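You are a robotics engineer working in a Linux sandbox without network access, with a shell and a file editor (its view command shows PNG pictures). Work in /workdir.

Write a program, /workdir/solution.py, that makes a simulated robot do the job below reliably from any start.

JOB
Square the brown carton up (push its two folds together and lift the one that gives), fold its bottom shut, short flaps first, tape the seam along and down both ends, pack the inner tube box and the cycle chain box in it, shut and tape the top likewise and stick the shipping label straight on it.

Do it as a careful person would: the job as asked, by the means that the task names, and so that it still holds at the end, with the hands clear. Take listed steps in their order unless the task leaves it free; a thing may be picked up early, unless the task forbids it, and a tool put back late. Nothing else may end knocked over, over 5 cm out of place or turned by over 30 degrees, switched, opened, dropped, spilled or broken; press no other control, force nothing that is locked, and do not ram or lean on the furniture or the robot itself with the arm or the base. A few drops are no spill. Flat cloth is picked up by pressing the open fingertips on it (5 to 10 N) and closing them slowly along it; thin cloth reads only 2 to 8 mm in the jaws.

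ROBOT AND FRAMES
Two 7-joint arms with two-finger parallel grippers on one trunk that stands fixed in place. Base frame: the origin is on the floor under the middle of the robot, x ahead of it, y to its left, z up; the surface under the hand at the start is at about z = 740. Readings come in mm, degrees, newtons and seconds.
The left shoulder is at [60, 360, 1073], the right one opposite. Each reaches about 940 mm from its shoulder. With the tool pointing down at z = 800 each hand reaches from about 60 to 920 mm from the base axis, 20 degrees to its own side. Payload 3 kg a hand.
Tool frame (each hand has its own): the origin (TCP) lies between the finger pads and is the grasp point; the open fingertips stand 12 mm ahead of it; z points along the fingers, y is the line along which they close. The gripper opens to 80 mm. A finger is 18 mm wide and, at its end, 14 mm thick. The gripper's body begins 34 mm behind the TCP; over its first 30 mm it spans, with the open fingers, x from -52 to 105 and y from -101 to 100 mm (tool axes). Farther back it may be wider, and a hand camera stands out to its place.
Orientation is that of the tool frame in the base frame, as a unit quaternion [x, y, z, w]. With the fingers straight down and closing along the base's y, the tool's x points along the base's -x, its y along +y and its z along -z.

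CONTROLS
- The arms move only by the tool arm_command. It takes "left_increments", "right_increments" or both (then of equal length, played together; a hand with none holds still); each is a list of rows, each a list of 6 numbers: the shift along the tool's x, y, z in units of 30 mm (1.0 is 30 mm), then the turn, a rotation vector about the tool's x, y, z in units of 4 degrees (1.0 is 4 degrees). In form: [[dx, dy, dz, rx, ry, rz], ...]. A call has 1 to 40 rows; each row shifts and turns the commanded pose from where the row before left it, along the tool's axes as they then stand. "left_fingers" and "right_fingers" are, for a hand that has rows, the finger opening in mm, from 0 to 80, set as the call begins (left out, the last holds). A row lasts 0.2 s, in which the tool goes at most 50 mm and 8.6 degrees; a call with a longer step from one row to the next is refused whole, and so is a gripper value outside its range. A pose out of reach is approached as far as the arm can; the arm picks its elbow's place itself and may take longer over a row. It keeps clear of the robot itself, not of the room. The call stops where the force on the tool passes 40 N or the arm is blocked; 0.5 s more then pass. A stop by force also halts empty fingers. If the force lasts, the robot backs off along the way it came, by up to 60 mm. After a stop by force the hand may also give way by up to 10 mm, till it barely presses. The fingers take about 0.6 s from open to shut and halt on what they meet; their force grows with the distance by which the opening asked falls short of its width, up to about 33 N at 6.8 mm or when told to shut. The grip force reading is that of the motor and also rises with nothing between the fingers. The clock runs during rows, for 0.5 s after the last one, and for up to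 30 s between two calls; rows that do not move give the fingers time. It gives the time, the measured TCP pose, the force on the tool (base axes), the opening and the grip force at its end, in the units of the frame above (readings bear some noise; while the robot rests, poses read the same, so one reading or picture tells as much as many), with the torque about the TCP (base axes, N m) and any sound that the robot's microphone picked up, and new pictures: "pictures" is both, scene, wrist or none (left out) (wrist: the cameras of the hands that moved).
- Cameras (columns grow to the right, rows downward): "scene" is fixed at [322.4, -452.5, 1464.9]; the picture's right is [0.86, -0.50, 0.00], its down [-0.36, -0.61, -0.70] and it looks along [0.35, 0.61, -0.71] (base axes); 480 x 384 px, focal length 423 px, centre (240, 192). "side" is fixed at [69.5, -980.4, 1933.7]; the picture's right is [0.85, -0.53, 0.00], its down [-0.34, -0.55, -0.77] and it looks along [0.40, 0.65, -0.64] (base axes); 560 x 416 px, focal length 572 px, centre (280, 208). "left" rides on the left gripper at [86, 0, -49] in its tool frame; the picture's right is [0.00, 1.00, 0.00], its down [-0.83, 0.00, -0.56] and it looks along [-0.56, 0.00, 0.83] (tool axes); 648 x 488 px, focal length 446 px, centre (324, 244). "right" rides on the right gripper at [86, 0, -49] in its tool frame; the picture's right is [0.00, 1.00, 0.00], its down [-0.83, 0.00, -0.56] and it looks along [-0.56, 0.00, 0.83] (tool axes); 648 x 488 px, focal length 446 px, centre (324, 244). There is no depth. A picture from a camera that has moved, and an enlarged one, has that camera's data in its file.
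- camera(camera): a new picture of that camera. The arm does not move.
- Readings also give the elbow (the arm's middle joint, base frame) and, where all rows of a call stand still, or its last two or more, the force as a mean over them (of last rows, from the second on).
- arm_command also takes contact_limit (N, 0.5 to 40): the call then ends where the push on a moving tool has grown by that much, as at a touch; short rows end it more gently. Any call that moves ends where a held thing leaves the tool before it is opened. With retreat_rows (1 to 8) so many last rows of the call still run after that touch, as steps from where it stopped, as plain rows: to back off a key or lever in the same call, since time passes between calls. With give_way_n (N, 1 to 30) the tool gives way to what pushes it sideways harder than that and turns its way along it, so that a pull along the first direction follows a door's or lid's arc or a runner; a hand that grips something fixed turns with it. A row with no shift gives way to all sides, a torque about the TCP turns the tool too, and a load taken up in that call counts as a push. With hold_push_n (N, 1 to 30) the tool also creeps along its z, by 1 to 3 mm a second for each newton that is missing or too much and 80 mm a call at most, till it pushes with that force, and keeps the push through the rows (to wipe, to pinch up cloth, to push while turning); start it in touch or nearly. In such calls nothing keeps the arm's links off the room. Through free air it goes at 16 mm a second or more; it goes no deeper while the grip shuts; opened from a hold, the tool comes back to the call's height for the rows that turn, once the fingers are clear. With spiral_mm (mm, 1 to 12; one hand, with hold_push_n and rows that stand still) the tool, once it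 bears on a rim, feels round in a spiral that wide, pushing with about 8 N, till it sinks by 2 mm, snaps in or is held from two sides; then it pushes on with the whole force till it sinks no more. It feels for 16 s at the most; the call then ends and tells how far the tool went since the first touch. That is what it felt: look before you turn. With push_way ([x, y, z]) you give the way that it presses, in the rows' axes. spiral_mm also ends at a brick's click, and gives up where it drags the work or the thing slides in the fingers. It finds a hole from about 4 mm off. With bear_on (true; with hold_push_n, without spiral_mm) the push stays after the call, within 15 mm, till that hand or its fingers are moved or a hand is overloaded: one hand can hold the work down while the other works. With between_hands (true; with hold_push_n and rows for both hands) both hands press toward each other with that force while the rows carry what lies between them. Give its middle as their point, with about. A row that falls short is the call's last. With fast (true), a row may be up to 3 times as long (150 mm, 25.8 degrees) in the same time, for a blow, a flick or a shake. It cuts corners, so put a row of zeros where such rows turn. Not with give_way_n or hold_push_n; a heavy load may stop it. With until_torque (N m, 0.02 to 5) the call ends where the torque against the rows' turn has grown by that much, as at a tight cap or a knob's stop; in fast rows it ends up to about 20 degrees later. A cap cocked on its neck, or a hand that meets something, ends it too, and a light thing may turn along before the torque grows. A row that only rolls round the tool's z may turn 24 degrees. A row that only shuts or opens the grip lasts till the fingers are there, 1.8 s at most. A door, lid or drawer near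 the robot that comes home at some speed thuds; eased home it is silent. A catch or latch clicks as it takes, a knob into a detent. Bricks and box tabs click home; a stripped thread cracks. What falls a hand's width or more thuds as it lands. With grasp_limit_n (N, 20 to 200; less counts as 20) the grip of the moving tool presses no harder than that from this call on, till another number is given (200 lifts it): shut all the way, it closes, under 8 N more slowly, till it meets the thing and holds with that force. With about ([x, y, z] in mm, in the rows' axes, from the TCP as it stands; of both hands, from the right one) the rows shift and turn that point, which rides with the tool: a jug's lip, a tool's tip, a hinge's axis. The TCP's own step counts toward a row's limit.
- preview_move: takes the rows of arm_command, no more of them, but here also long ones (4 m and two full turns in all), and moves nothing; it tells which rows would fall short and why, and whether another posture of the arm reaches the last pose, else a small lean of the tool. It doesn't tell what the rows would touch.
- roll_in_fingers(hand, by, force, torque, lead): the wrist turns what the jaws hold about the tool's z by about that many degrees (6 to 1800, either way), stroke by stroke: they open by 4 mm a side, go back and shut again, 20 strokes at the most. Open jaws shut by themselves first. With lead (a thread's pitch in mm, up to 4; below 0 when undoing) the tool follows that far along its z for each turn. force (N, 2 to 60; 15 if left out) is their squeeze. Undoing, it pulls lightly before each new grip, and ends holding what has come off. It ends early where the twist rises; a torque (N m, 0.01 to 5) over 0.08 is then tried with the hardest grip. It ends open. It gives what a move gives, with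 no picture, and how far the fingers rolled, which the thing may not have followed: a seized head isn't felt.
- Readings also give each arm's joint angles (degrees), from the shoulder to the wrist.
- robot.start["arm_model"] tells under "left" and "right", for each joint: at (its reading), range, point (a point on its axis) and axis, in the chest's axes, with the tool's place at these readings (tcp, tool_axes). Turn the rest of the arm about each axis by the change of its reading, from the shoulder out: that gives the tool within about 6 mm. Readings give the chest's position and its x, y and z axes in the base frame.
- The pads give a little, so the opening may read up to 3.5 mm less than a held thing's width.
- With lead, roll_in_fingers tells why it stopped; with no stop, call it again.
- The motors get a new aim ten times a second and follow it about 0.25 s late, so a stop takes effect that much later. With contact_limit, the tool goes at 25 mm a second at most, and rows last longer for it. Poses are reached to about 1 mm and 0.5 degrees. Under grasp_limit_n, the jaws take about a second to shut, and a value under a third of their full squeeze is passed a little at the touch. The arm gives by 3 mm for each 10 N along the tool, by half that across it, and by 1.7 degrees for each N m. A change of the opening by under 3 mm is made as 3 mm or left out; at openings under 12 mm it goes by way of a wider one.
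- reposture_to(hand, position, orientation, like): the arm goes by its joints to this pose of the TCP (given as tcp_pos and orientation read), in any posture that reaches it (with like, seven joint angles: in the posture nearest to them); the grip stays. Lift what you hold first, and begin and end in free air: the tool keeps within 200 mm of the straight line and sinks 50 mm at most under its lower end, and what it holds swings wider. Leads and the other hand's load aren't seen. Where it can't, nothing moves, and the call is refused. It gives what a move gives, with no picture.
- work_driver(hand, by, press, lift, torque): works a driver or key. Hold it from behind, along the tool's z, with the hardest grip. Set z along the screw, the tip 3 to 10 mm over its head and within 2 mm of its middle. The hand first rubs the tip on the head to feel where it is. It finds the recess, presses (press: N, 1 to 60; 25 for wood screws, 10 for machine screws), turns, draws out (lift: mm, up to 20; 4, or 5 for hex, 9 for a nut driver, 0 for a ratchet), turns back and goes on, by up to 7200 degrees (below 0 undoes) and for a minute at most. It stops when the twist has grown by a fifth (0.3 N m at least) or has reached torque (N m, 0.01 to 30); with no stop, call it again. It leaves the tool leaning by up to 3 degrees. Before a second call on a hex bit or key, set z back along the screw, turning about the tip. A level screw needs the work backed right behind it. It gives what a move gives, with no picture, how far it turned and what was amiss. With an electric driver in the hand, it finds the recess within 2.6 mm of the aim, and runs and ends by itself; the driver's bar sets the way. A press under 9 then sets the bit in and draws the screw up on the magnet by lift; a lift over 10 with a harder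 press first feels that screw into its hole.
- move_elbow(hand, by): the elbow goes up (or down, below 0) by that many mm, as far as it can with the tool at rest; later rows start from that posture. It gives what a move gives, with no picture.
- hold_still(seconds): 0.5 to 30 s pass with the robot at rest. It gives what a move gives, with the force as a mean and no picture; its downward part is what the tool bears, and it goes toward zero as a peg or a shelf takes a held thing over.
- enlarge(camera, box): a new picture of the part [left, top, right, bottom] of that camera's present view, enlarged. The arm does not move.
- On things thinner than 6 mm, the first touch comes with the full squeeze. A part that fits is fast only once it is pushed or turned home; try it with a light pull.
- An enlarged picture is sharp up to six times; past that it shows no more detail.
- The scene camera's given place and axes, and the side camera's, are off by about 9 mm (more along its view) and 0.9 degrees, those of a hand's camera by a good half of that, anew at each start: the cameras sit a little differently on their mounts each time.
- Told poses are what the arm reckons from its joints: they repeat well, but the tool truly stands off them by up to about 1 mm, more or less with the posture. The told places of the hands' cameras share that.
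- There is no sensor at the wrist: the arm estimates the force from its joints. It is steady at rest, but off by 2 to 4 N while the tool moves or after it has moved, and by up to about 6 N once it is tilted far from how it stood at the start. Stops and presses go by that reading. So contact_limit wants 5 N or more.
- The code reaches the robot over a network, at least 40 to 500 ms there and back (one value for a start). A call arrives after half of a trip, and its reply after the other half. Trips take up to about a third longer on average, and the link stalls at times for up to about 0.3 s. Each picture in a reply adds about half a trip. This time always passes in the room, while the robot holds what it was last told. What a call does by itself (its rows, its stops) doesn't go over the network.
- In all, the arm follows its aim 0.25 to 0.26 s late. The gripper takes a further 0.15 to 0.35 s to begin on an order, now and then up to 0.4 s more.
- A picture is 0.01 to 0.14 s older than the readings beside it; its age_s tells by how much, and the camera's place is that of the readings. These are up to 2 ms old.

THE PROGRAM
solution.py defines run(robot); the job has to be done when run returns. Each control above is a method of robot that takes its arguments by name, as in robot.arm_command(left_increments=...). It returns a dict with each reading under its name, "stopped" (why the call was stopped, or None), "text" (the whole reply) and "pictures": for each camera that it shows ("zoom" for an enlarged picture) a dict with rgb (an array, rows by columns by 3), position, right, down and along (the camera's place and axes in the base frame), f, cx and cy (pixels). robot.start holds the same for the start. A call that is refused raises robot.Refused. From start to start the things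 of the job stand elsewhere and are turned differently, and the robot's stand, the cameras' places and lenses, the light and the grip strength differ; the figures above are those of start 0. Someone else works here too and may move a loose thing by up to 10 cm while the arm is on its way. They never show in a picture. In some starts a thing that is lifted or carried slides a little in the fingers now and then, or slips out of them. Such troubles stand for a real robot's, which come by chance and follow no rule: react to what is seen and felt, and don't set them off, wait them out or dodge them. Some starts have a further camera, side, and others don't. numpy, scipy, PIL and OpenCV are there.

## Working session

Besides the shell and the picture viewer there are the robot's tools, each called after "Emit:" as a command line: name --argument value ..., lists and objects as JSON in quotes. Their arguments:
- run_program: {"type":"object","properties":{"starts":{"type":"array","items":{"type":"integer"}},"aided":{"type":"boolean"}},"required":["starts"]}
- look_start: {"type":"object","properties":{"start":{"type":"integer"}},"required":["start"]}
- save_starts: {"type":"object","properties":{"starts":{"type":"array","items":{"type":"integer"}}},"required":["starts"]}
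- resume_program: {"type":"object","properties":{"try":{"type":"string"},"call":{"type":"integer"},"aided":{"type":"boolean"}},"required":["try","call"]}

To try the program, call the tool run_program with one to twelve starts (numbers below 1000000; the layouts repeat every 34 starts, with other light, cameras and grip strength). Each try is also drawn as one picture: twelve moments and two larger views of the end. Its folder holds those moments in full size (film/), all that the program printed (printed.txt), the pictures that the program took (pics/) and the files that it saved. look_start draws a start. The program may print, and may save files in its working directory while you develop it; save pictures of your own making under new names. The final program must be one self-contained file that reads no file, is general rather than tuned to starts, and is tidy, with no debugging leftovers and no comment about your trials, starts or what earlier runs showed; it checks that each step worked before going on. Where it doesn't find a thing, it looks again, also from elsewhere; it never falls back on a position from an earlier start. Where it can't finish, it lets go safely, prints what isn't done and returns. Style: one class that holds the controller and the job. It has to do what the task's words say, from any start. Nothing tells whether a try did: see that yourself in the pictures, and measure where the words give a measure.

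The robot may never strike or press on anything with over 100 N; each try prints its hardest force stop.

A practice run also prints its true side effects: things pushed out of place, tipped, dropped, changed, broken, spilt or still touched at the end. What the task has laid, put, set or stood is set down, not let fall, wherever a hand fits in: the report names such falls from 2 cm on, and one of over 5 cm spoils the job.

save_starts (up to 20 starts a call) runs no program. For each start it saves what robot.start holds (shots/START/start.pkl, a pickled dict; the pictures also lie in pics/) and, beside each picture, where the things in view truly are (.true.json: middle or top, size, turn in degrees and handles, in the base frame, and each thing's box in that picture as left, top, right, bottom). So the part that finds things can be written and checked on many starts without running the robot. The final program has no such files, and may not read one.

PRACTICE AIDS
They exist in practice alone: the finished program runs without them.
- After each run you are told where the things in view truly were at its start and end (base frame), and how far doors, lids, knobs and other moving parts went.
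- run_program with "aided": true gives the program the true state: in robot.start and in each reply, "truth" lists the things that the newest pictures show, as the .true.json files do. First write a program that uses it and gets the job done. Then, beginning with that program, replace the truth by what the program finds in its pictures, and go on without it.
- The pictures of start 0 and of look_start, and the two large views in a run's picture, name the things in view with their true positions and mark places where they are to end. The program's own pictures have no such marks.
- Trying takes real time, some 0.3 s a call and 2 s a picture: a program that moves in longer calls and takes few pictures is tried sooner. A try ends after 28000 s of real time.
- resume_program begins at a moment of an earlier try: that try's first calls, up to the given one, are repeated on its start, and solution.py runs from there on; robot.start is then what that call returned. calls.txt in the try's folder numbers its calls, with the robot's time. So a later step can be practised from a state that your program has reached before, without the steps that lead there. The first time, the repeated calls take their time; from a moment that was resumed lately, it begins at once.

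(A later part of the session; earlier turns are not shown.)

```bash
cd /workdir; cat src/3_eyes.py
```

```text
    # ------------------------------------------------------------------ pictures

    def snap(self, hand):
        """A new picture of a hand's camera, each pixel sorted by its kind of colour."""
        self.wait(0.5)
        picture = self.robot.camera(camera=hand)["pictures"][hand]
        rgb = cv2.GaussianBlur(picture["rgb"].astype(np.float32), (0, 0), 0.8) + 4
        tint = np.log(rgb[..., ::2] / rgb[..., 1:2])
        green = (tint < -0.09).all(-1) & (rgb[..., 1] > 40)
        if green.mean() > 0.15 or hand not in self.table_colour:
            self.table_colour[hand] = np.median(rgb[green], 0) if green.any() else vec(100, 122, 100)
        table = self.table_colour[hand].astype(np.float32)
        kinds = norm(tint[..., None, :] - np.log(table[::2] / table[1]) - TINTS).argmin(-1).astype(np.uint8)
        by_orange = cv2.dilate(np.uint8(kinds == KINDS.index("orange")), np.ones((7, 7))) > 0
        kinds[by_orange & (kinds == KINDS.index("card"))] = KINDS.index("orange")
        light = rgb[..., 1] / table[1]
        kinds[(light < 0.15) | ((kinds == KINDS.index("white")) & (light < 0.9))] = KINDS.index("dark")
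        view = dict(hand=hand, kinds=kinds, light=light, redness=tint[..., 0] - tint[..., 1], f=picture["f"],
                    centre=vec(picture["cx"], picture["cy"]) - 0.5,
                    camera=frame(picture["position"], picture["along"], picture["right"]))
        in_the_way = [self.standing(OTHER[hand])]
        for side in HANDS:
            fingers = finger_balls(self.opening(side) - 5)
            in_the_way.append((carried(self.tool(side), fingers[:, :3]), fingers[:, 3] + 5))
        centres, radii = map(np.concatenate, zip(*in_the_way))
        depths = carried(inverse(view["camera"]), centres)[:, 2]
        for at, depth, radius in zip(self.project(view, centres), depths, radii):
            if depth > radius and norm(at) < 3000:
                cv2.circle(kinds, tuple(map(int, at)), int(1.2 * view["f"] * radius / depth), HIDDEN, -1)
        kinds[:3] = kinds[-3:] = kinds[:, :3] = kinds[:, -3:] = HIDDEN
        return view

    def look(self, target, reach, count=2, slants=(0, -15), headings=range(0, 360, 30)):
        """Pictures of a point from well apart, taken about `reach` away."""
        views, used, waiting, busy = [], [], [], self.busy
        for hand in [hand for hand in HANDS if hand not in busy] * 3:
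            if len(used) == count:
                break
            if hand in waiting:
                views += [self.snap(one) for one in waiting]
                waiting, self.busy = [], busy
            options = [(a, slant) for a in headings for slant in slants
                       if all(abs(wrap(a - b)) > 65 - 10 * len(used) for b in used)]
            scripts = [[{hand: [place(*target[:2], a, target[2]) @ spin(Y, slant) @ lean(
                vec(86 - reach * sind(31), 0, reach * cosd(31) - 49), -X, 0)]}] for a, slant in options]
            rated = self.rate(scripts)
            scores = np.array([score for score, _ in rated])
            for i in np.argsort(self.random.rand(len(scores)) - scores)[:3]:
                if scores[i] > 1 and self.bring(rated[i][1]):
                    used.append(options[i][0])
                    waiting.append(hand)
                    self.busy = busy | set(waiting)
                    break
        self.busy = busy
        if not used and not busy:
            raise RuntimeError("the arms find no way to look there")
        return views + [self.snap(hand) for hand in waiting + [*busy]]

    def project(self, view, points, mount=None):
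        local = carried(inverse(view["camera"] @ (self.mounts[view["hand"]] if mount is None else mount)), points)
        return view["f"] * local[..., :2] / np.maximum(local[..., 2:], 1) + view["centre"]

    @staticmethod
    def pixels(image, at):
        at = np.clip(at + 0.5, 0, vec(*image.shape[1::-1]) - 1).astype(np.int32)
        return image[at[..., 1], at[..., 0]]

    def silhouette(self, view, parts):
        shape = np.zeros_like(view["kinds"])
        for part in np.clip(self.project(view, parts), -3000, 3000):
            cv2.fillConvexPoly(shape, cv2.convexHull(np.round(16 * part).astype(np.int32)), 1, shift=4)
        return shape > 0

    def match(self, views, marks, poses):
        """How well the pictures show the marks' colours (1 at best) for a thing at each pose."""
        total = np.zeros(len(poses))
        for points, colours in marks:
            cloud = carried(poses, points)
            kinds = np.array([self.pixels(view["kinds"], self.project(view, cloud)) for view in views])
            seen = (kinds != HIDDEN).sum((0, 2))
            total += worth(colours, -0.4)[kinds].sum((0, 2)) / np.maximum(seen + 0.1 * len(points), 0.7 * len(points))
        return total / len(marks)

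    def search(self, views, marks, near, radius, turn):
        """The pose on the table, within so far of `near`, at which the marks match best, and how well."""
        def grid(poses, radius, step, turn, angle):
            moves = patch((-radius, -radius, 0), (radius, radius, 0), step)
            poses = np.array([pose @ spin(Z, a) for pose in poses for a in np.arange(-turn, turn + 1, angle)])
            poses = np.repeat(poses[None], len(moves), 0)
            poses[..., :3, 3] += moves[:, None]
            return poses.reshape(-1, 4, 4)

        def best(poses, marks, count):
            scores = np.concatenate([self.match(views, marks, poses[i:i + 2000]) for i in range(0, len(poses), 2000)])
            scores -= (norm((poses - near)[:, :3, 3]) + 60 * norm((poses - near)[:, :3, 0])) / 20000
            order = np.argsort(-scores)[:count]
            return poses[order], scores[order]

        poses, points = grid([near], radius, 14, turn, 12), np.vstack([points for points, _ in marks])
        poses = poses[(poses[:, :3, 3] @ self.edge[:3] > self.edge[3]) & (self.gap(carried(
            poses, corners(points.min(0), points.max(0))[::2]), 0, (self.room["left"], self.room["back"])) > -60)]
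        if not len(poses):
            return near, -1.0
        few = [(points[::len(points) // 12 + 1], colours) for points, colours in marks]
        poses, scores = best(grid(best(best(poses, few, 1500)[0], marks, 20)[0], 8, 4, 6, 3), marks, 1)
        return poses[0], scores[0]

    def edges(self, view, parts, colours, reach):
        """Points on the outline of parts (each between two corners) for which the picture has an edge
        within `reach` pixels, where it has it, and how many points of the outline are in sight."""
        flat, pairs = np.clip(self.project(view, parts), -3000, 3000), []
        for i, part in enumerate(flat.astype(np.float32)):
            hull = cv2.convexHull(part, returnPoints=False)[:, 0]
            for a, b in zip(hull, np.roll(hull, -1)):
                count = min(int(norm(part[a] - part[b]) / 7), 60)
                pairs += [(i * len(part) + a, i * len(part) + b, (k + 0.5) / count) for k in range(count)]
        shape = self.silhouette(view, parts)
        one, two, share = np.reshape(pairs, (-1, 3)).T
        one, two, flat, parts = one.astype(int), two.astype(int), flat.reshape(-1, 2), parts.reshape(-1, 3)
        at = self.project(view, parts[one] + share[:, None] * (parts[two] - parts[one]))
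        outward = unit(flat[two] - flat[one]) @ np.array([[0, -1], [1, 0]])
        kinds = self.pixels(view["kinds"], at[:, None] + np.arange(-reach - 3.5, reach + 4)[:, None] * outward[:, None])
        in_sight = (~self.pixels(shape, at + 2 * outward) & ~self.pixels(shape, at + 5 * outward)
                    & (kinds[:, reach:reach + 8] != HIDDEN).all(1))
        drop = sliding_window_view(worth(colours, -0.7)[kinds], 8, 1) @ np.repeat([1, -1], 4) / 8
        drop -= np.abs(np.arange(-reach, reach + 1)) / (12 * reach)
        found = in_sight & (drop.max(1) > 0.6)
        seen = at + (drop.argmax(1) - reach)[:, None] * outward
        return [v[found] for v in (one, two, share[:, None], outward, seen)], in_sight.sum()

    def fit(self, views, model, colours, pose, numbers=(), play=(), calibrate=False):
        """Lay the outline that `model` gives for some numbers on the pictures' edges.

        Gives the pose, the numbers (each may stray by about its `play`) and the share of the outline
        that lies on an edge. With `calibrate` the cameras' mounts are fitted too."""
        def unpack(x):
            mounts = dict(zip(HANDS, map(frame_of, x[-12:].reshape(2, 6)))) if calibrate else self.mounts
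            return pose @ place(*x[:3], 0), numbers + x[4:4 + len(play)], mounts

        def misses(x):
            at, shape, mounts = unpack(x)
            points = carried(at, model(*shape)).reshape(-1, 3)
            return np.concatenate([
                np.sum((self.project(view, points[one] + share * (points[two] - points[one]), mounts[view["hand"]])
                        - seen) * outward, 1) + x[3] for view, ((one, two, share, outward, seen), _) in zip(views, found)])

        spread = np.r_[30, 30, 10, 0.3, play, [2, 2, 2, 0.25, 0.25, 0.25] * 2 * calibrate]
        numbers, x = np.array(numbers, float), np.zeros(len(spread))
        for reach in (16, 12, 8, 5, 4, 3):
            at, shape, self.mounts = unpack(x)
            found = [self.edges(view, carried(at, model(*shape)), colours, reach) for view in views]
            miss, step = misses(x), np.zeros(len(x))
            slopes = np.column_stack([(misses(x + d) - miss) * 100 for d in np.diag(spread) / 100])
            for scale in (reach, reach / 2, reach / 3, reach / 3):
                weighted = slopes.T / (1 + ((miss + slopes @ step) / scale) ** 2)
                step = -np.linalg.solve(weighted @ slopes + np.eye(len(x)), weighted @ miss + x / spread)
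            x = x + step * spread
        at, shape, self.mounts = unpack(x)
        return at, shape, np.sum(np.abs(misses(x)) < 2.5) / max(sum(count for _, count in found), 20)

    # ------------------------------------------------------------------ finding things

    def survey(self):
        """Look all round from above, find the room and the things, and calibrate both cameras."""
        views, arm, flat = [], self.arms["right"], ("on its side", 2)
        self.bench = self.tool("right")[:3, 3] * vec(1, 1, 0) + TABLE * Z
        self.move(right=[shift(Z * (TABLE + 440 - self.tool("right")[2, 3])) @ self.aim["right"]])
        for place_to_look in (vec(-40, 120, 480), vec(-40, -160, 480), vec(0, 0, 400), None):
            q = self.joints("right")
            recent = [self.snap("right") for q[6] in np.linspace(arm["high"][6] - 14, arm["low"][6] + 14, 6)
                      if self.travel("right", q)]
            views += recent
            if self.find_room(views):
                self.find_all(recent)
                self.at["carton"] = shift(self.bench)
                if self.find_carton(recent, [(*flat, 400, 96)]) > 0.1:
                    recent += self.look(self.at["carton"][:3, 3], 490, 4)
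                    if self.fit(recent, self.carton, CARD, self.at["carton"], calibrate=True)[2] > 0.7:
                        self.find_room(views)
                        if self.find_all(recent) and self.find_carton(recent, [(*flat, 28, 12)]) > 0.7:
                            self.bench = self.at["carton"][:3, 3]
                            return
            if place_to_look is not None:
                self.prepare("look round", [[{"right": [lean(self.bench + place_to_look, -X, 0)]}]])
        missing = [name for name in LOOKS if name not in self.at]
        raise RuntimeError("the survey does not find the " + ", ".join(missing or ["flat carton"]))

    def find_room(self, views):
        """The table's front edge, and walls along its left and far edges."""
        ground = patch((0, -900, TABLE), (1500, 900, TABLE), 4).reshape(376, -1, 3)
        kinds = np.array([self.pixels(view["kinds"], self.project(view, ground)) for view in views])
        green = (kinds == KINDS.index("table")).any(0).astype(np.uint8)
        _, blobs, sizes, _ = cv2.connectedComponentsWithStats(cv2.morphologyEx(green, cv2.MORPH_OPEN, np.ones((7, 7))))
        top = ground[np.isin(blobs, 1 + np.flatnonzero(sizes[1:, cv2.CC_STAT_AREA] > 1000))]
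        if len(top) < 5000:
            return False
        yaws = np.arange(-70, 70, 0.25)
        depths = np.sort([top @ vec(cosd(a), sind(a), 0) for a in yaws])
        ahead, left = spin(Z, yaws[np.argmin(depths[:, 1200] - depths[:, 40])])[:3, :2].T
        self.edge = np.r_[ahead, np.percentile(top @ ahead, 0.2) - 2]
        self.room["back"] = np.r_[-ahead, -np.percentile(top @ ahead, 99.8)][None]
        self.room["left"] = np.r_[-left, -np.percentile(top @ left, 99.8)][None]
        return True

    def find_all(self, views):
        near = frame(self.bench, Z, self.edge[:3])
        found = [self.find(name, views, near, 560) for name in LOOKS if name != "leaflet"]
        if self.find("leaflet", views, near @ shift(280 * X), 300, 36):
            sheet = block(self.at["leaflet"] @ spin(Y, 35), (-3, -215, 0), (300, 215, 325))
            self.room["leaflet"] = np.vstack([sheet[[1, 3, 4]], [[0, 0, 1, TABLE + 270]]])
        return all(found)

    def find(self, name, views, near, radius, turn=180):
        found = []
        for looks in GOODS.get(name, [self.looks[name]]):
            pose, score = self.search(views, looks["marks"], near, radius, turn)
            if score > 0.55:
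                fitted, _, share = self.fit(views, lambda: looks["outline"], looks["colours"], pose)
                found.append((share + score / 2 - 0.1 * len(found), looks, fitted if share > 0.45 else pose))
        if found:
            _, self.looks[name], pose = max(found, key=lambda entry: entry[0])
            self.mark(name, pose)
        return bool(found)

    def mark(self, name, pose):
        self.at[name] = pose
        self.things[name] = [block(pose, low, high) for low, high in self.looks[name]["boxes"]]

    def see(self, name):
        """Find a thing anew, at first from close by and then over more and more of the table."""
        for reach, radius in ((340, 120), (480, 220), (560, 560)):
            if self.find(name, self.look(carried(self.at[name], 40 * Z), reach), self.at[name], radius):
                return self.at[name]
        if not self.find(name, self.look(self.bench, 560, 4, (-15,)), self.at[name], 560):
            raise RuntimeError("the %s is not found" % name)
        return self.at[name]

    def carton(self):
        return carton_parts(self.attitude, self.under, self.shear, *self.flaps)

    def expect(self, pose, **state):
        """Take note of how the carton rests."""
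        vars(self).update(state)
        self.at["carton"] = pose
        points = self.carton().reshape(-1, 3)
        self.things["carton"] = [block(pose, points.min(0), points.max(0))]

    def find_carton(self, views, guesses):
        """Take the guess (attitude, shear, how far moved and turned at most) that explains the pictures
        best; gives how well it fits."""
        def cover(pose, numbers):
            parts = carried(pose, model(*numbers))
            return sum(worth(CARD, -1)[view["kinds"][self.silhouette(view, parts)]].sum() for view in views)

        results = []
        for attitude, shear, radius, turn in guesses:
            model = functools.partial(carton_parts, attitude, self.under)
            numbers, loose = np.r_[shear, self.flaps], attitude == "standing" and not self.taped
            play = np.r_[np.clip(shear / 15, 0.5, 5), np.full(4, 3.0 if loose else 0.5)]
            pose = self.search(views, [(scatter(model(*numbers), 30), CARD)], self.at["carton"], radius, turn)[0]
            pose, numbers, share = self.fit(views, model, CARD, pose, numbers, play)
            if loose:
                for i in range(1, 5):
                    tries = np.tile(numbers, (9, 1))
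                    tries[1:, i] = np.arange(-15, 91, 15)
                    numbers = max(tries, key=lambda t: cover(pose, t) - 12 * abs(t[i] - numbers[i]))
                pose, numbers, share = self.fit(views, model, CARD, pose, numbers, play)
            results.append((cover(pose, numbers), share, attitude, pose, numbers))
        _, share, attitude, pose, numbers = max(results, key=lambda result: result[0])
        if attitude in ("standing", "on its head") and abs(wrap(heading(pose) - 40)) > 90:
            pose, numbers = pose @ spin(Z, 180), numbers[[0, 2, 1, 4, 3]]
        if numbers[0] < 15 and self.slot_light(views, pose @ spin(Z, 180)) < self.slot_light(views, pose):
            pose = pose @ spin(Z, 180)
        self.expect(pose, attitude=attitude, shear=numbers[0], flaps=numbers[1:])
        return share

    def slot_light(self, views, pose):
        """How bright it is where the flat carton's upper layer would have its slots."""
        along = np.r_[np.arange(-110, -50, 6), np.arange(56, 116, 6)]
        points = carried(pose, np.array([[(x, y, 11) for x in np.arange(-44, -26, 1.5)] for y in along]))
        darkest = []
        for view in views:
            at = self.project(view, points)
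            seen = (self.pixels(view["kinds"], at) != HIDDEN).all(1)
            light = self.pixels(view["light"], at)[seen]
            darkest += list(light.min(1) / light.max(1))
        return np.mean(darkest or [1])

    def see_carton(self):
        """Look at the carton, first for the way it should rest now and then for any other."""
        expected = dict(pose=self.at["carton"], attitude=self.attitude, shear=self.shear, flaps=self.flaps)
        may_be_upturned = self.under and (self.attitude != "standing" or min(self.flaps) < 45)
        others = [(attitude, 90) for attitude in ATTITUDES if may_be_upturned or attitude != "on its head"]
        if not self.under:
            others += [("on its side", shear) for shear in (2, 25, 45, 68)]
        for reach, fair in ((490, 0.62), (540, 0.55), (600, 0.5)):
            views = self.look(carried(self.at["carton"], self.carton().mean((0, 1))), reach)
            self.follow_others(views)
            likely = [(self.attitude, self.shear, 112, 36)]
            for guesses, enough in ((likely, 0.75), (likely + [(*other, reach / 2, 180) for other in others], fair)):
                if self.find_carton(views, guesses) > enough:
                    return
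                self.expect(**expected)
        if not self.busy:
            raise RuntimeError("the carton is not made out")

    def follow_others(self, views):
        """Look for things that the pictures show to have left their places."""
        for name in self.things.keys() - {"carton"}:
            if self.match(views, self.looks[name]["marks"], self.at[name][None])[0] < -0.2:
                self.find(name, views, self.at[name], 126)

    def handle_angle(self):
        """The angle of the gun's handle in the jaws: it shows the wider, the nearer it is to the camera."""
        view, rows = self.snap("right"), np.arange(180, 310, 10)
        widths = np.maximum((view["kinds"][rows] == KINDS.index("red")).sum(1), 1)
        points = 20.5 * (np.outer(rows - view["centre"][1], Y) + view["f"] * Z) / widths[:, None]
        x, _, z = carried(inverse(self.tool("right")) @ view["camera"] @ self.mounts["right"], points).T
        return np.median(np.degrees(np.arctan2(-z, x) - np.arcsin(8 / np.maximum(np.hypot(x, z), 8))))

    def in_place(self, name, hands):
        """Whether a thing is still where it was seen, judged from where the hands hover."""
        pose, looks = self.at[name], self.looks.get(name)
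        parts, colours = (looks["outline"], looks["colours"]) if looks else (self.carton(), CARD)
        found = [self.edges(self.snap(hand), carried(pose, parts), colours, 10) for hand in hands]
        on_edge, in_sight = np.sum([(len(points[0]), count) for points, count in found], 0)
        if on_edge > 0.55 * (in_sight - 10) or distance(pose, self.doubted) < 8:
            return True
        self.doubted = pose
        return False
```

```bash
cd /workdir; cat src/4_script.py
```

```text
    # ------------------------------------------------------------------ scripts
    # The flat carton's frame lies on the table at the fold that stays down, with x toward the
    # fold that gives. The standing carton's frame lies on the table under its middle, with y
    # along its seam; its rim frame is the same at the height of the short flaps' creases.

    def sliding(self, way, spots, slant):
        """Press fingers on spots along the flat carton's middle and take it along."""
        def hand_at(hand, pose, up):
            at = carried(pose, vec(spots[hand], 0, up + np.interp(spots[hand], [0, 150], [9, 12.4])))
            if len(spots) == 1:
                return frame(at + 12.6 * Z, -Z, -pose[:3, 1] * np.sign(pose[0, 1]))
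            if not slant:
                return frame(at + 12.6 * Z, -Z, pose[:3, 0] * (spots[hand] - spots[OTHER[hand]]))
            return shift(2 * Z) @ by_tip(lean(at, (at - self.arms[hand]["points"][0]) * vec(1, 1, 0), slant))

        def press(poses, up, **how):
            return dict(how, **{hand: [hand_at(hand, pose, up) for pose in poses] for hand in spots})

        height = max(110, 70 + 150 * sind(self.shear))
        return [press(way[:1], height, fingers=dict.fromkeys(spots, 80 if len(spots) == 1 else 0)),
                press(way[:1], 14, step=15), press(way[:1], -6, step=4), press(way[1:], -6, step=10, turn=3),
                press(way[-1:], height, step=15)]

    @staticmethod
    def squaring(shear, share):
        """Push the folds together, lift the one that gives and bend the tube well past square.
        `share` is the lifting hand's part of the way toward the other."""
        def pair(angle):
            squeeze = np.interp(angle, [8, 20, 35, 50, 70], [11, 6, 2, 1, 3])
            open_by, tipped = min(angle, 98), max(0, angle - 98)
            fold = vec(FLAT - 150 * cosd(open_by) - 220 * cosd(tipped), 0, 14.5 + 220 * sind(tipped))
            pusher = spin(Y, -max(0, open_by - 80)) @ frame(np.zeros(3), -Z, -X)
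            if angle <= 51:
                at = fold + X * (squeeze - 9.5)
            else:
                at = (fold + X * (70 * cosd(open_by) + squeeze) + Z * (70 * (sind(open_by) - sind(51)) + 45)
                      - carried(pusher, vec(-52, 0, -45)))
            up = vec(-150 * share * (cosd(shear) - cosd(min(angle, 90))), 0, np.interp(angle, [50, 70], [0, 3]))
            lifter = vec(FLAT + 9.5 + 2 * sind(open_by) - squeeze, 0, 14.5 + 146 * sind(open_by))
            return shift(at + up) @ pusher, frame(lifter + up, -Z, X)

        def both(angles, step=8, rest=0):
            return dict(zip(HANDS, zip(*map(pair, np.maximum(angles, first)))), step=step, rest=rest)

        first = np.clip(shear - 6, 0, 50)
        left, right = pair(first)
        last_left, last_right = pair(85)
        return [
            dict(left=[shift(vec(-21, 0, h)) @ left for h in (110, 25)], fingers=dict(left=40, right=40),
                 right=[shift(vec(21, 0, h)) @ right for h in (110, 25)], step=15),
            dict(left=[shift(-21 * X) @ left, left], right=[shift(21 * X) @ right, right], step=5),
            both([3, 6, 9, 12, 16, 20]),
            both(range(25, 95, 5)), both([95, 98], step=5), both([101, 104], step=5),
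            both(range(110, 140, 5), rest=25),
            both(range(130, 80, -5)),
            dict(left=[shift(vec(-40, 0, 20)) @ last_left, shift(vec(-60, 0, 220)) @ last_left], step=15,
                 right=[shift(50 * X) @ last_right, shift(vec(50, 0, 130)) @ last_right])]

    @staticmethod
    def swing(start, end, pivot, outline, lift):
        """Poses of a carton on its way from one rest to another, its outline `lift` over the table."""
        poses = []
        for part, up in zip(np.linspace(0, 1, 10), lift + np.zeros(10)):
            pose = between(start @ shift(pivot), end @ shift(pivot), part) @ shift(-pivot)
            poses.append(shift(Z * (TABLE + up - carried(pose, outline)[:, 2].min())) @ pose)
        return poses

    def standing_up(self, hand, lying, standing, grasp, outline):
        """Pinch a long flap of the carton, swing it upright and set it down."""
        way = self.swing(lying, standing, grasp[:3, 3], outline, np.linspace(30, 60, 10))
        back = grasp @ shift(-60 * Z)
        return [
            {hand: [lying @ grasp @ shift(-45 * Z)], "fingers": {hand: 60}},
            {hand: [lying @ grasp], "step": 10},
            {"fingers": {hand: 0}, "rest": 5, "holds": hand},
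            {hand: [pose @ grasp for pose in way] + [shift(30 * Z) @ standing @ grasp], "step": 20, "turn": 4},
            {hand: [shift(-4 * Z) @ standing @ grasp], "step": 5, "touch": 8},
            {"fingers": {hand: 40}, "rest": 4},
            {hand: [standing @ back], "step": 15}]

    @staticmethod
    def short_flaps():
        """Push both short flaps in with spread fingers and hold them bent past flat."""
        def both(*points, **how):
            return dict(how, **{hand: [by_tip(lean(vec(0, side * (112 - inward), up), -side * Y, 62))
                                       for inward, up in points] for hand, side in zip(HANDS, (1, -1))})

        return [both((-35, 115), fingers=dict(left=60, right=60)), both((-35, 50), step=15),
                both((-8, 50), (4, 50), (16, 48), (25, 40), (25, 0), (24, -12), step=6, rest=40),
                both((24, 30), (0, 60), (-35, 120), step=15)]

    @staticmethod
    def long_flaps(folder, first, angles=(0, 0)):
        """One hand rolls each long flap over by its end; the other keeps down what is folded."""
        helper, end = OTHER[folder], Y if folder == "left" else -Y
        one, two = (int(angle) for angle in angles[::int(first[0])])

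        def pinch(side, angle, back=0):
            flap = Z * cosd(angle) - side * sind(angle)
            at = side * 77 + end * 97 + flap * 61 + Z * (4 - min(2, angle / 5))
            return frame(at, -end * sind(70) - flap * cosd(70), flap) @ shift(-back * Z)

        def holding(up, away=0):
            return frame(-first * 47 - end * away + Z * (4 + up), -Z, -first)

        def pressing(angle, up=0, away=0):
            at = -end * (88 + away) + first * (77 - 45 * sind(angle)) + Z * (45 * cosd(angle) + 6 + up)
            return by_tip(lean(at, end, 60))

        def straddling(up, aside=0, away=0):
            return by_tip(lean(end * (88 + away) - first * aside + Z * (4 + up), -end, 55))

        def roll(side, start, stop):
            return [pinch(side, a) for a in np.linspace(start, stop, abs(stop - start) // 4 + 1)]

        return [
            {helper: [holding(130), holding(60)], folder: [pinch(first, one, 55)], "step": 20,
             "fingers": {helper: 80, folder: 40}},
            {helper: [holding(-3)], folder: [pinch(first, one)], "step": 8},
            {"fingers": {folder: 0}, "rest": 4, "holds": folder},
            {folder: roll(first, one, 40), "step": 6},
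            {helper: [holding(120), holding(150, 100)], "step": 20},
            {folder: roll(first, 40, 68), "step": 6},
            {helper: [pressing(68, 90, 20), pressing(68, 25)], "fingers": {helper: 0}},
            {helper: [pressing(68, 4)], "step": 6},
            {"fingers": {folder: 10}, "rest": 3},
            {folder: [pinch(first, 68, 50)], "step": 12},
            {helper: [pressing(80), pressing(90), pressing(90, -6)], "step": 10},
            {folder: [pinch(-first, two, 55), pinch(-first, two, 40)], "fingers": {folder: 40}},
            {folder: [pinch(-first, two)], "step": 8},
            {"fingers": {folder: 0}, "rest": 4, "holds": folder},
            {folder: roll(-first, two, 68), "step": 6, "rest": 20},
            {folder: roll(-first, 68, 40), "step": 6},
            {"fingers": {folder: 20}, "rest": 3},
            {folder: [pinch(-first, 40, 55)], "step": 12},
            {folder: [straddling(100, 10, 40), straddling(70, 10)], "fingers": {folder: 70}},
            {folder: [straddling(45, 10), straddling(25, 5), straddling(8), straddling(-3)], "step": 6},
            {helper: [pressing(90, 110, 30)], "step": 20, "rest": 30},
            {folder: [straddling(50), straddling(110, 0, 30)], "step": 10}]

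    @staticmethod
    def squeezing(way, grips, outward, width):
        """Take the carton between both hands, carry it through the poses `way` and let go.

        `grips` tells each hand's pose where it touches and `outward` the left hand's way off
        the carton, both in the carton's frame."""
        def both(poses, out, up=0, **how):
            return dict(how, **{hand: [shift(up * Z) @ pose @ shift(side * out * outward) @ grips[hand]
                                       for pose in poses] for hand, side in zip(HANDS, (1, -1))})

        clear = 18 + 14 * (abs(outward[1]) > 0.1)
        return [both(way[:1], clear, 100, fingers=dict(left=width, right=width)), both(way[:1], clear, step=15),
                both(way[:1], 0, step=4), both(way[:1], 0, rest=6, squeeze=SQUEEZE),
                both(way[1:-1], 0, step=12, turn=4, squeeze=SQUEEZE), both(way[-1:], 0, step=4, squeeze=SQUEEZE),
                both(way[-1:], clear + 6, step=5, fingers=dict.fromkeys(HANDS, width + 8)),
                both(way[-1:], clear + 6, 100, step=15)]

    def turning(self, start, end, rim, corner, slant):
        """Take two opposite corners of the carton between the fingers and put it down turned."""
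        outward = unit(corner)
        at = corner * vec(76, 111, 0) - outward * 9.5
        grips = {hand: frame(side * at + (rim - 4) * Z, -Z, side * outward) for hand, side in zip(HANDS, (1, -1))}
        grips["left"] = shift(-slant / 3 * Z) @ grips["left"] @ spin(X, -slant)
        way = [shift(12 * Z) @ between(start, end, part) for part in np.linspace(0, 1, 7)]
        return self.squeezing([start, *way, end], grips, unit(at), 36)

    def laying_down(self, start, spot, roll):
        """Lift the upturned carton by its long walls and lay it on an end wall, around `spot`."""
        end = spot @ shift(vec(0, 85, 111)) @ spin(X, 90)
        middle = vec(0, 8, 120)
        grips = {hand: spin(X, roll, middle) @ lean(middle + side * 91.5 * X, -side * X, 80)
                 for hand, side in zip(HANDS, (1, -1))}
        way = self.swing(start, end, middle, corners((-77, -112, 0), (77, 112, 169)), 15)
        return spot @ shift(-35.5 * Y), self.squeezing([start, *way, end], grips, X, 50)

    @staticmethod
    def gun_at(along, up, tilt):
        """The gun with its roller's centre there over the seam and its handle tilted back."""
        return shift(vec(0, along, up)) @ spin(X, tilt) @ frame(np.zeros(3), -X, -Z) @ shift(-ROLLER)

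    def straightening(self, along, tilt, slant):
        """Hold the gun nose down over the top and push its side plate back square to the jaws."""
        gun = self.gun_at(along, 130, tilt)

        def pusher(off):
            return [lean(carried(gun, vec(105, -38, -12.5 - off)), X, -slant)]

        return [dict(left=pusher(85), right=[gun @ GUN_GRASP], fingers=dict(left=0)),
                dict(left=pusher(0), step=5), dict(left=pusher(70), step=15)]

    def taping(self, hold_at, slant, tilt=22):
        """Press tape on up the first end, roll it along the seam and down the other, in the top's frame.
        The weaker the grip, the more the gun leans at that end, so that the wall does not pry it loose."""
        last = np.interp(self.strength, [22, 31], [-74, -58])

        def gun(*points, **how):
            return dict(how, right=[self.gun_at(*point) @ GUN_GRASP for point in points])

        def holder(*heights, **how):
            return dict(how, left=[lean(vec(0, hold_at, h), Y, -slant) @ shift(-12.6 * Z) for h in heights])

        def steadier(*heights, **how):
            return dict(how, left=[lean(vec(55 + max(0, h - 20), hold_at / 4, h), -X, 30) @ shift(-12 * Z) for h in heights])

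        return [
            dict(holder(130, 65, fingers=dict(left=70)), **gun((-165, 90, tilt))),
            holder(-8, step=6, push=20),
            gun((-150, -42, tilt), step=15),
            gun((-119, -42, tilt), step=4, push=7),
            gun((-119, -38, tilt), (-126, -34, tilt), (-126, -24, tilt), (-119, -26, tilt), step=4, rest=2),
            gun((-119, -22, tilt), (-126, -18, tilt), (-126, -8, tilt), (-119, -10, tilt), step=4, rest=2),
            gun((-129, 0, tilt), (-127, 22, tilt), (-104, 24, 10), step=6),
            gun((-104, 8, 10), step=4, push=11),
            gun((-70, 8, 10), step=5),
            dict(left=holder(90)["left"] + steadier(190)["left"], step=25),
            gun((-20, 9, -10), (40, 9, -30), (100, 9, -45), step=7),
            steadier(20, step=20),
            steadier(-6, step=5, push=24),
            gun((108, 22, -47), (135, 22, -50), (135, -8, -54), step=6, turn=4),
            gun((127, -8, -54), (124, -8, last), (118, -8, last), step=5, turn=4, push=7),
            gun((118, -43, last), step=4),
            gun((116, -43, -50), step=4, turn=4),
            gun((116, -43, -35), step=4, turn=2),
            dict(gun((150, -45, -35), (150, 90, -35), step=12), **steadier(20, 130))]

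    @staticmethod
    def packing(hand, grasp, release, width):
        """Take a box by its long sides, carry it over the flaps and let it go as low as the hand gets."""
        over = [shift(Z * (release[2, 3] + 105 - pose[2, 3])) @ pose for pose in (grasp, release)]
        return [
            {hand: [shift(110 * Z) @ grasp], "fingers": {hand: width + 18}},
            {hand: [grasp], "step": 10},
            {"fingers": {hand: 0}, "rest": 7, "grip": 20, "holds": hand},
            {hand: over, "step": 20, "holds": hand},
            {hand: [release], "step": 10, "holds": hand},
            {"fingers": {hand: width + 10}, "rest": 4, "grip": 200},
            {hand: over[1:], "step": 20}]

    @staticmethod
    def dragging(hand, start, end, slant):
        """Press the fingers on a box's top and draw it along the table."""
        def at(pose, up, **how):
            return dict(how, **{hand: [pose @ pressing_at(up * Z, X, slant)]})

        return [at(start, 110, fingers={hand: 12}), at(start, 14, step=15), at(start, 3, step=4),
                at(start, -3, step=1.5, push=9), at(end, -3, step=6), at(end, 110, step=15)]

    @staticmethod
    def peeling(hand, grip):
        """Pinch the end of the label that stands out of the feeder and peel it off, in its frame.
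        The jaws shut in line with the feeder's edge, so that they only bend the label up."""
        def go(*moves, **how):
            return dict(how, **{hand: [lean(vec(0, -51.5 - back, 91 + up), Y, 62) @ grip for back, up in moves]})

        return [go((33, 60), fingers={hand: 50}), go((33, 0), step=10), go((0, 0), step=5),
                dict(fingers={hand: 0}, rest=6), go((20, 15), (45, 30), (70, 60), step=5), go((70, 180), step=12)]

    @staticmethod
    def labelling(hand, grip):
        """Lay the hanging label down from its free end and draw the fingers off it, in its frame to be."""
        def go(*points, **how):
            return dict(how, **{hand: [lean(vec(0, 57 - back, 75 + up), Y, angle) @ grip for back, up, angle in points]})

        swing = [(108 * cosd(a) - (48 - a) / 20, 108 * sind(a), np.interp(a, [36, 48], [45, 50]))
                 for a in (48, 42, 36, 30, 24, 19, 14.5)]
        return [go((72, 170, 53), step=12, turn=3), go((72, 90, 53), step=10), go(*swing, step=4),
                dict(fingers={hand: 16}, rest=5), go((125, 28, 45), step=4), go((160, 42, 45), step=6),
                go((170, 120, 45), step=15)]

    @staticmethod
    def pressing_label(hand, way, slant):
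        """Press the label down with spread fingers, stretch by stretch, in its frame."""
        def at(along, up):
            return pressing_at(vec(0, along, 75 + up), way, slant)

        script = [{hand: [at(46, 110)], "fingers": {hand: 30}}]
        for along in (46, 23, 0, -23, -46):
            script += [{hand: [at(along, 14)], "step": 15}, {hand: [at(along, -5)], "step": 5, "push": 11},
                       {hand: [at(along, 14)], "step": 10}]
        return script + [{hand: [at(-46, 110)], "step": 20}]
```

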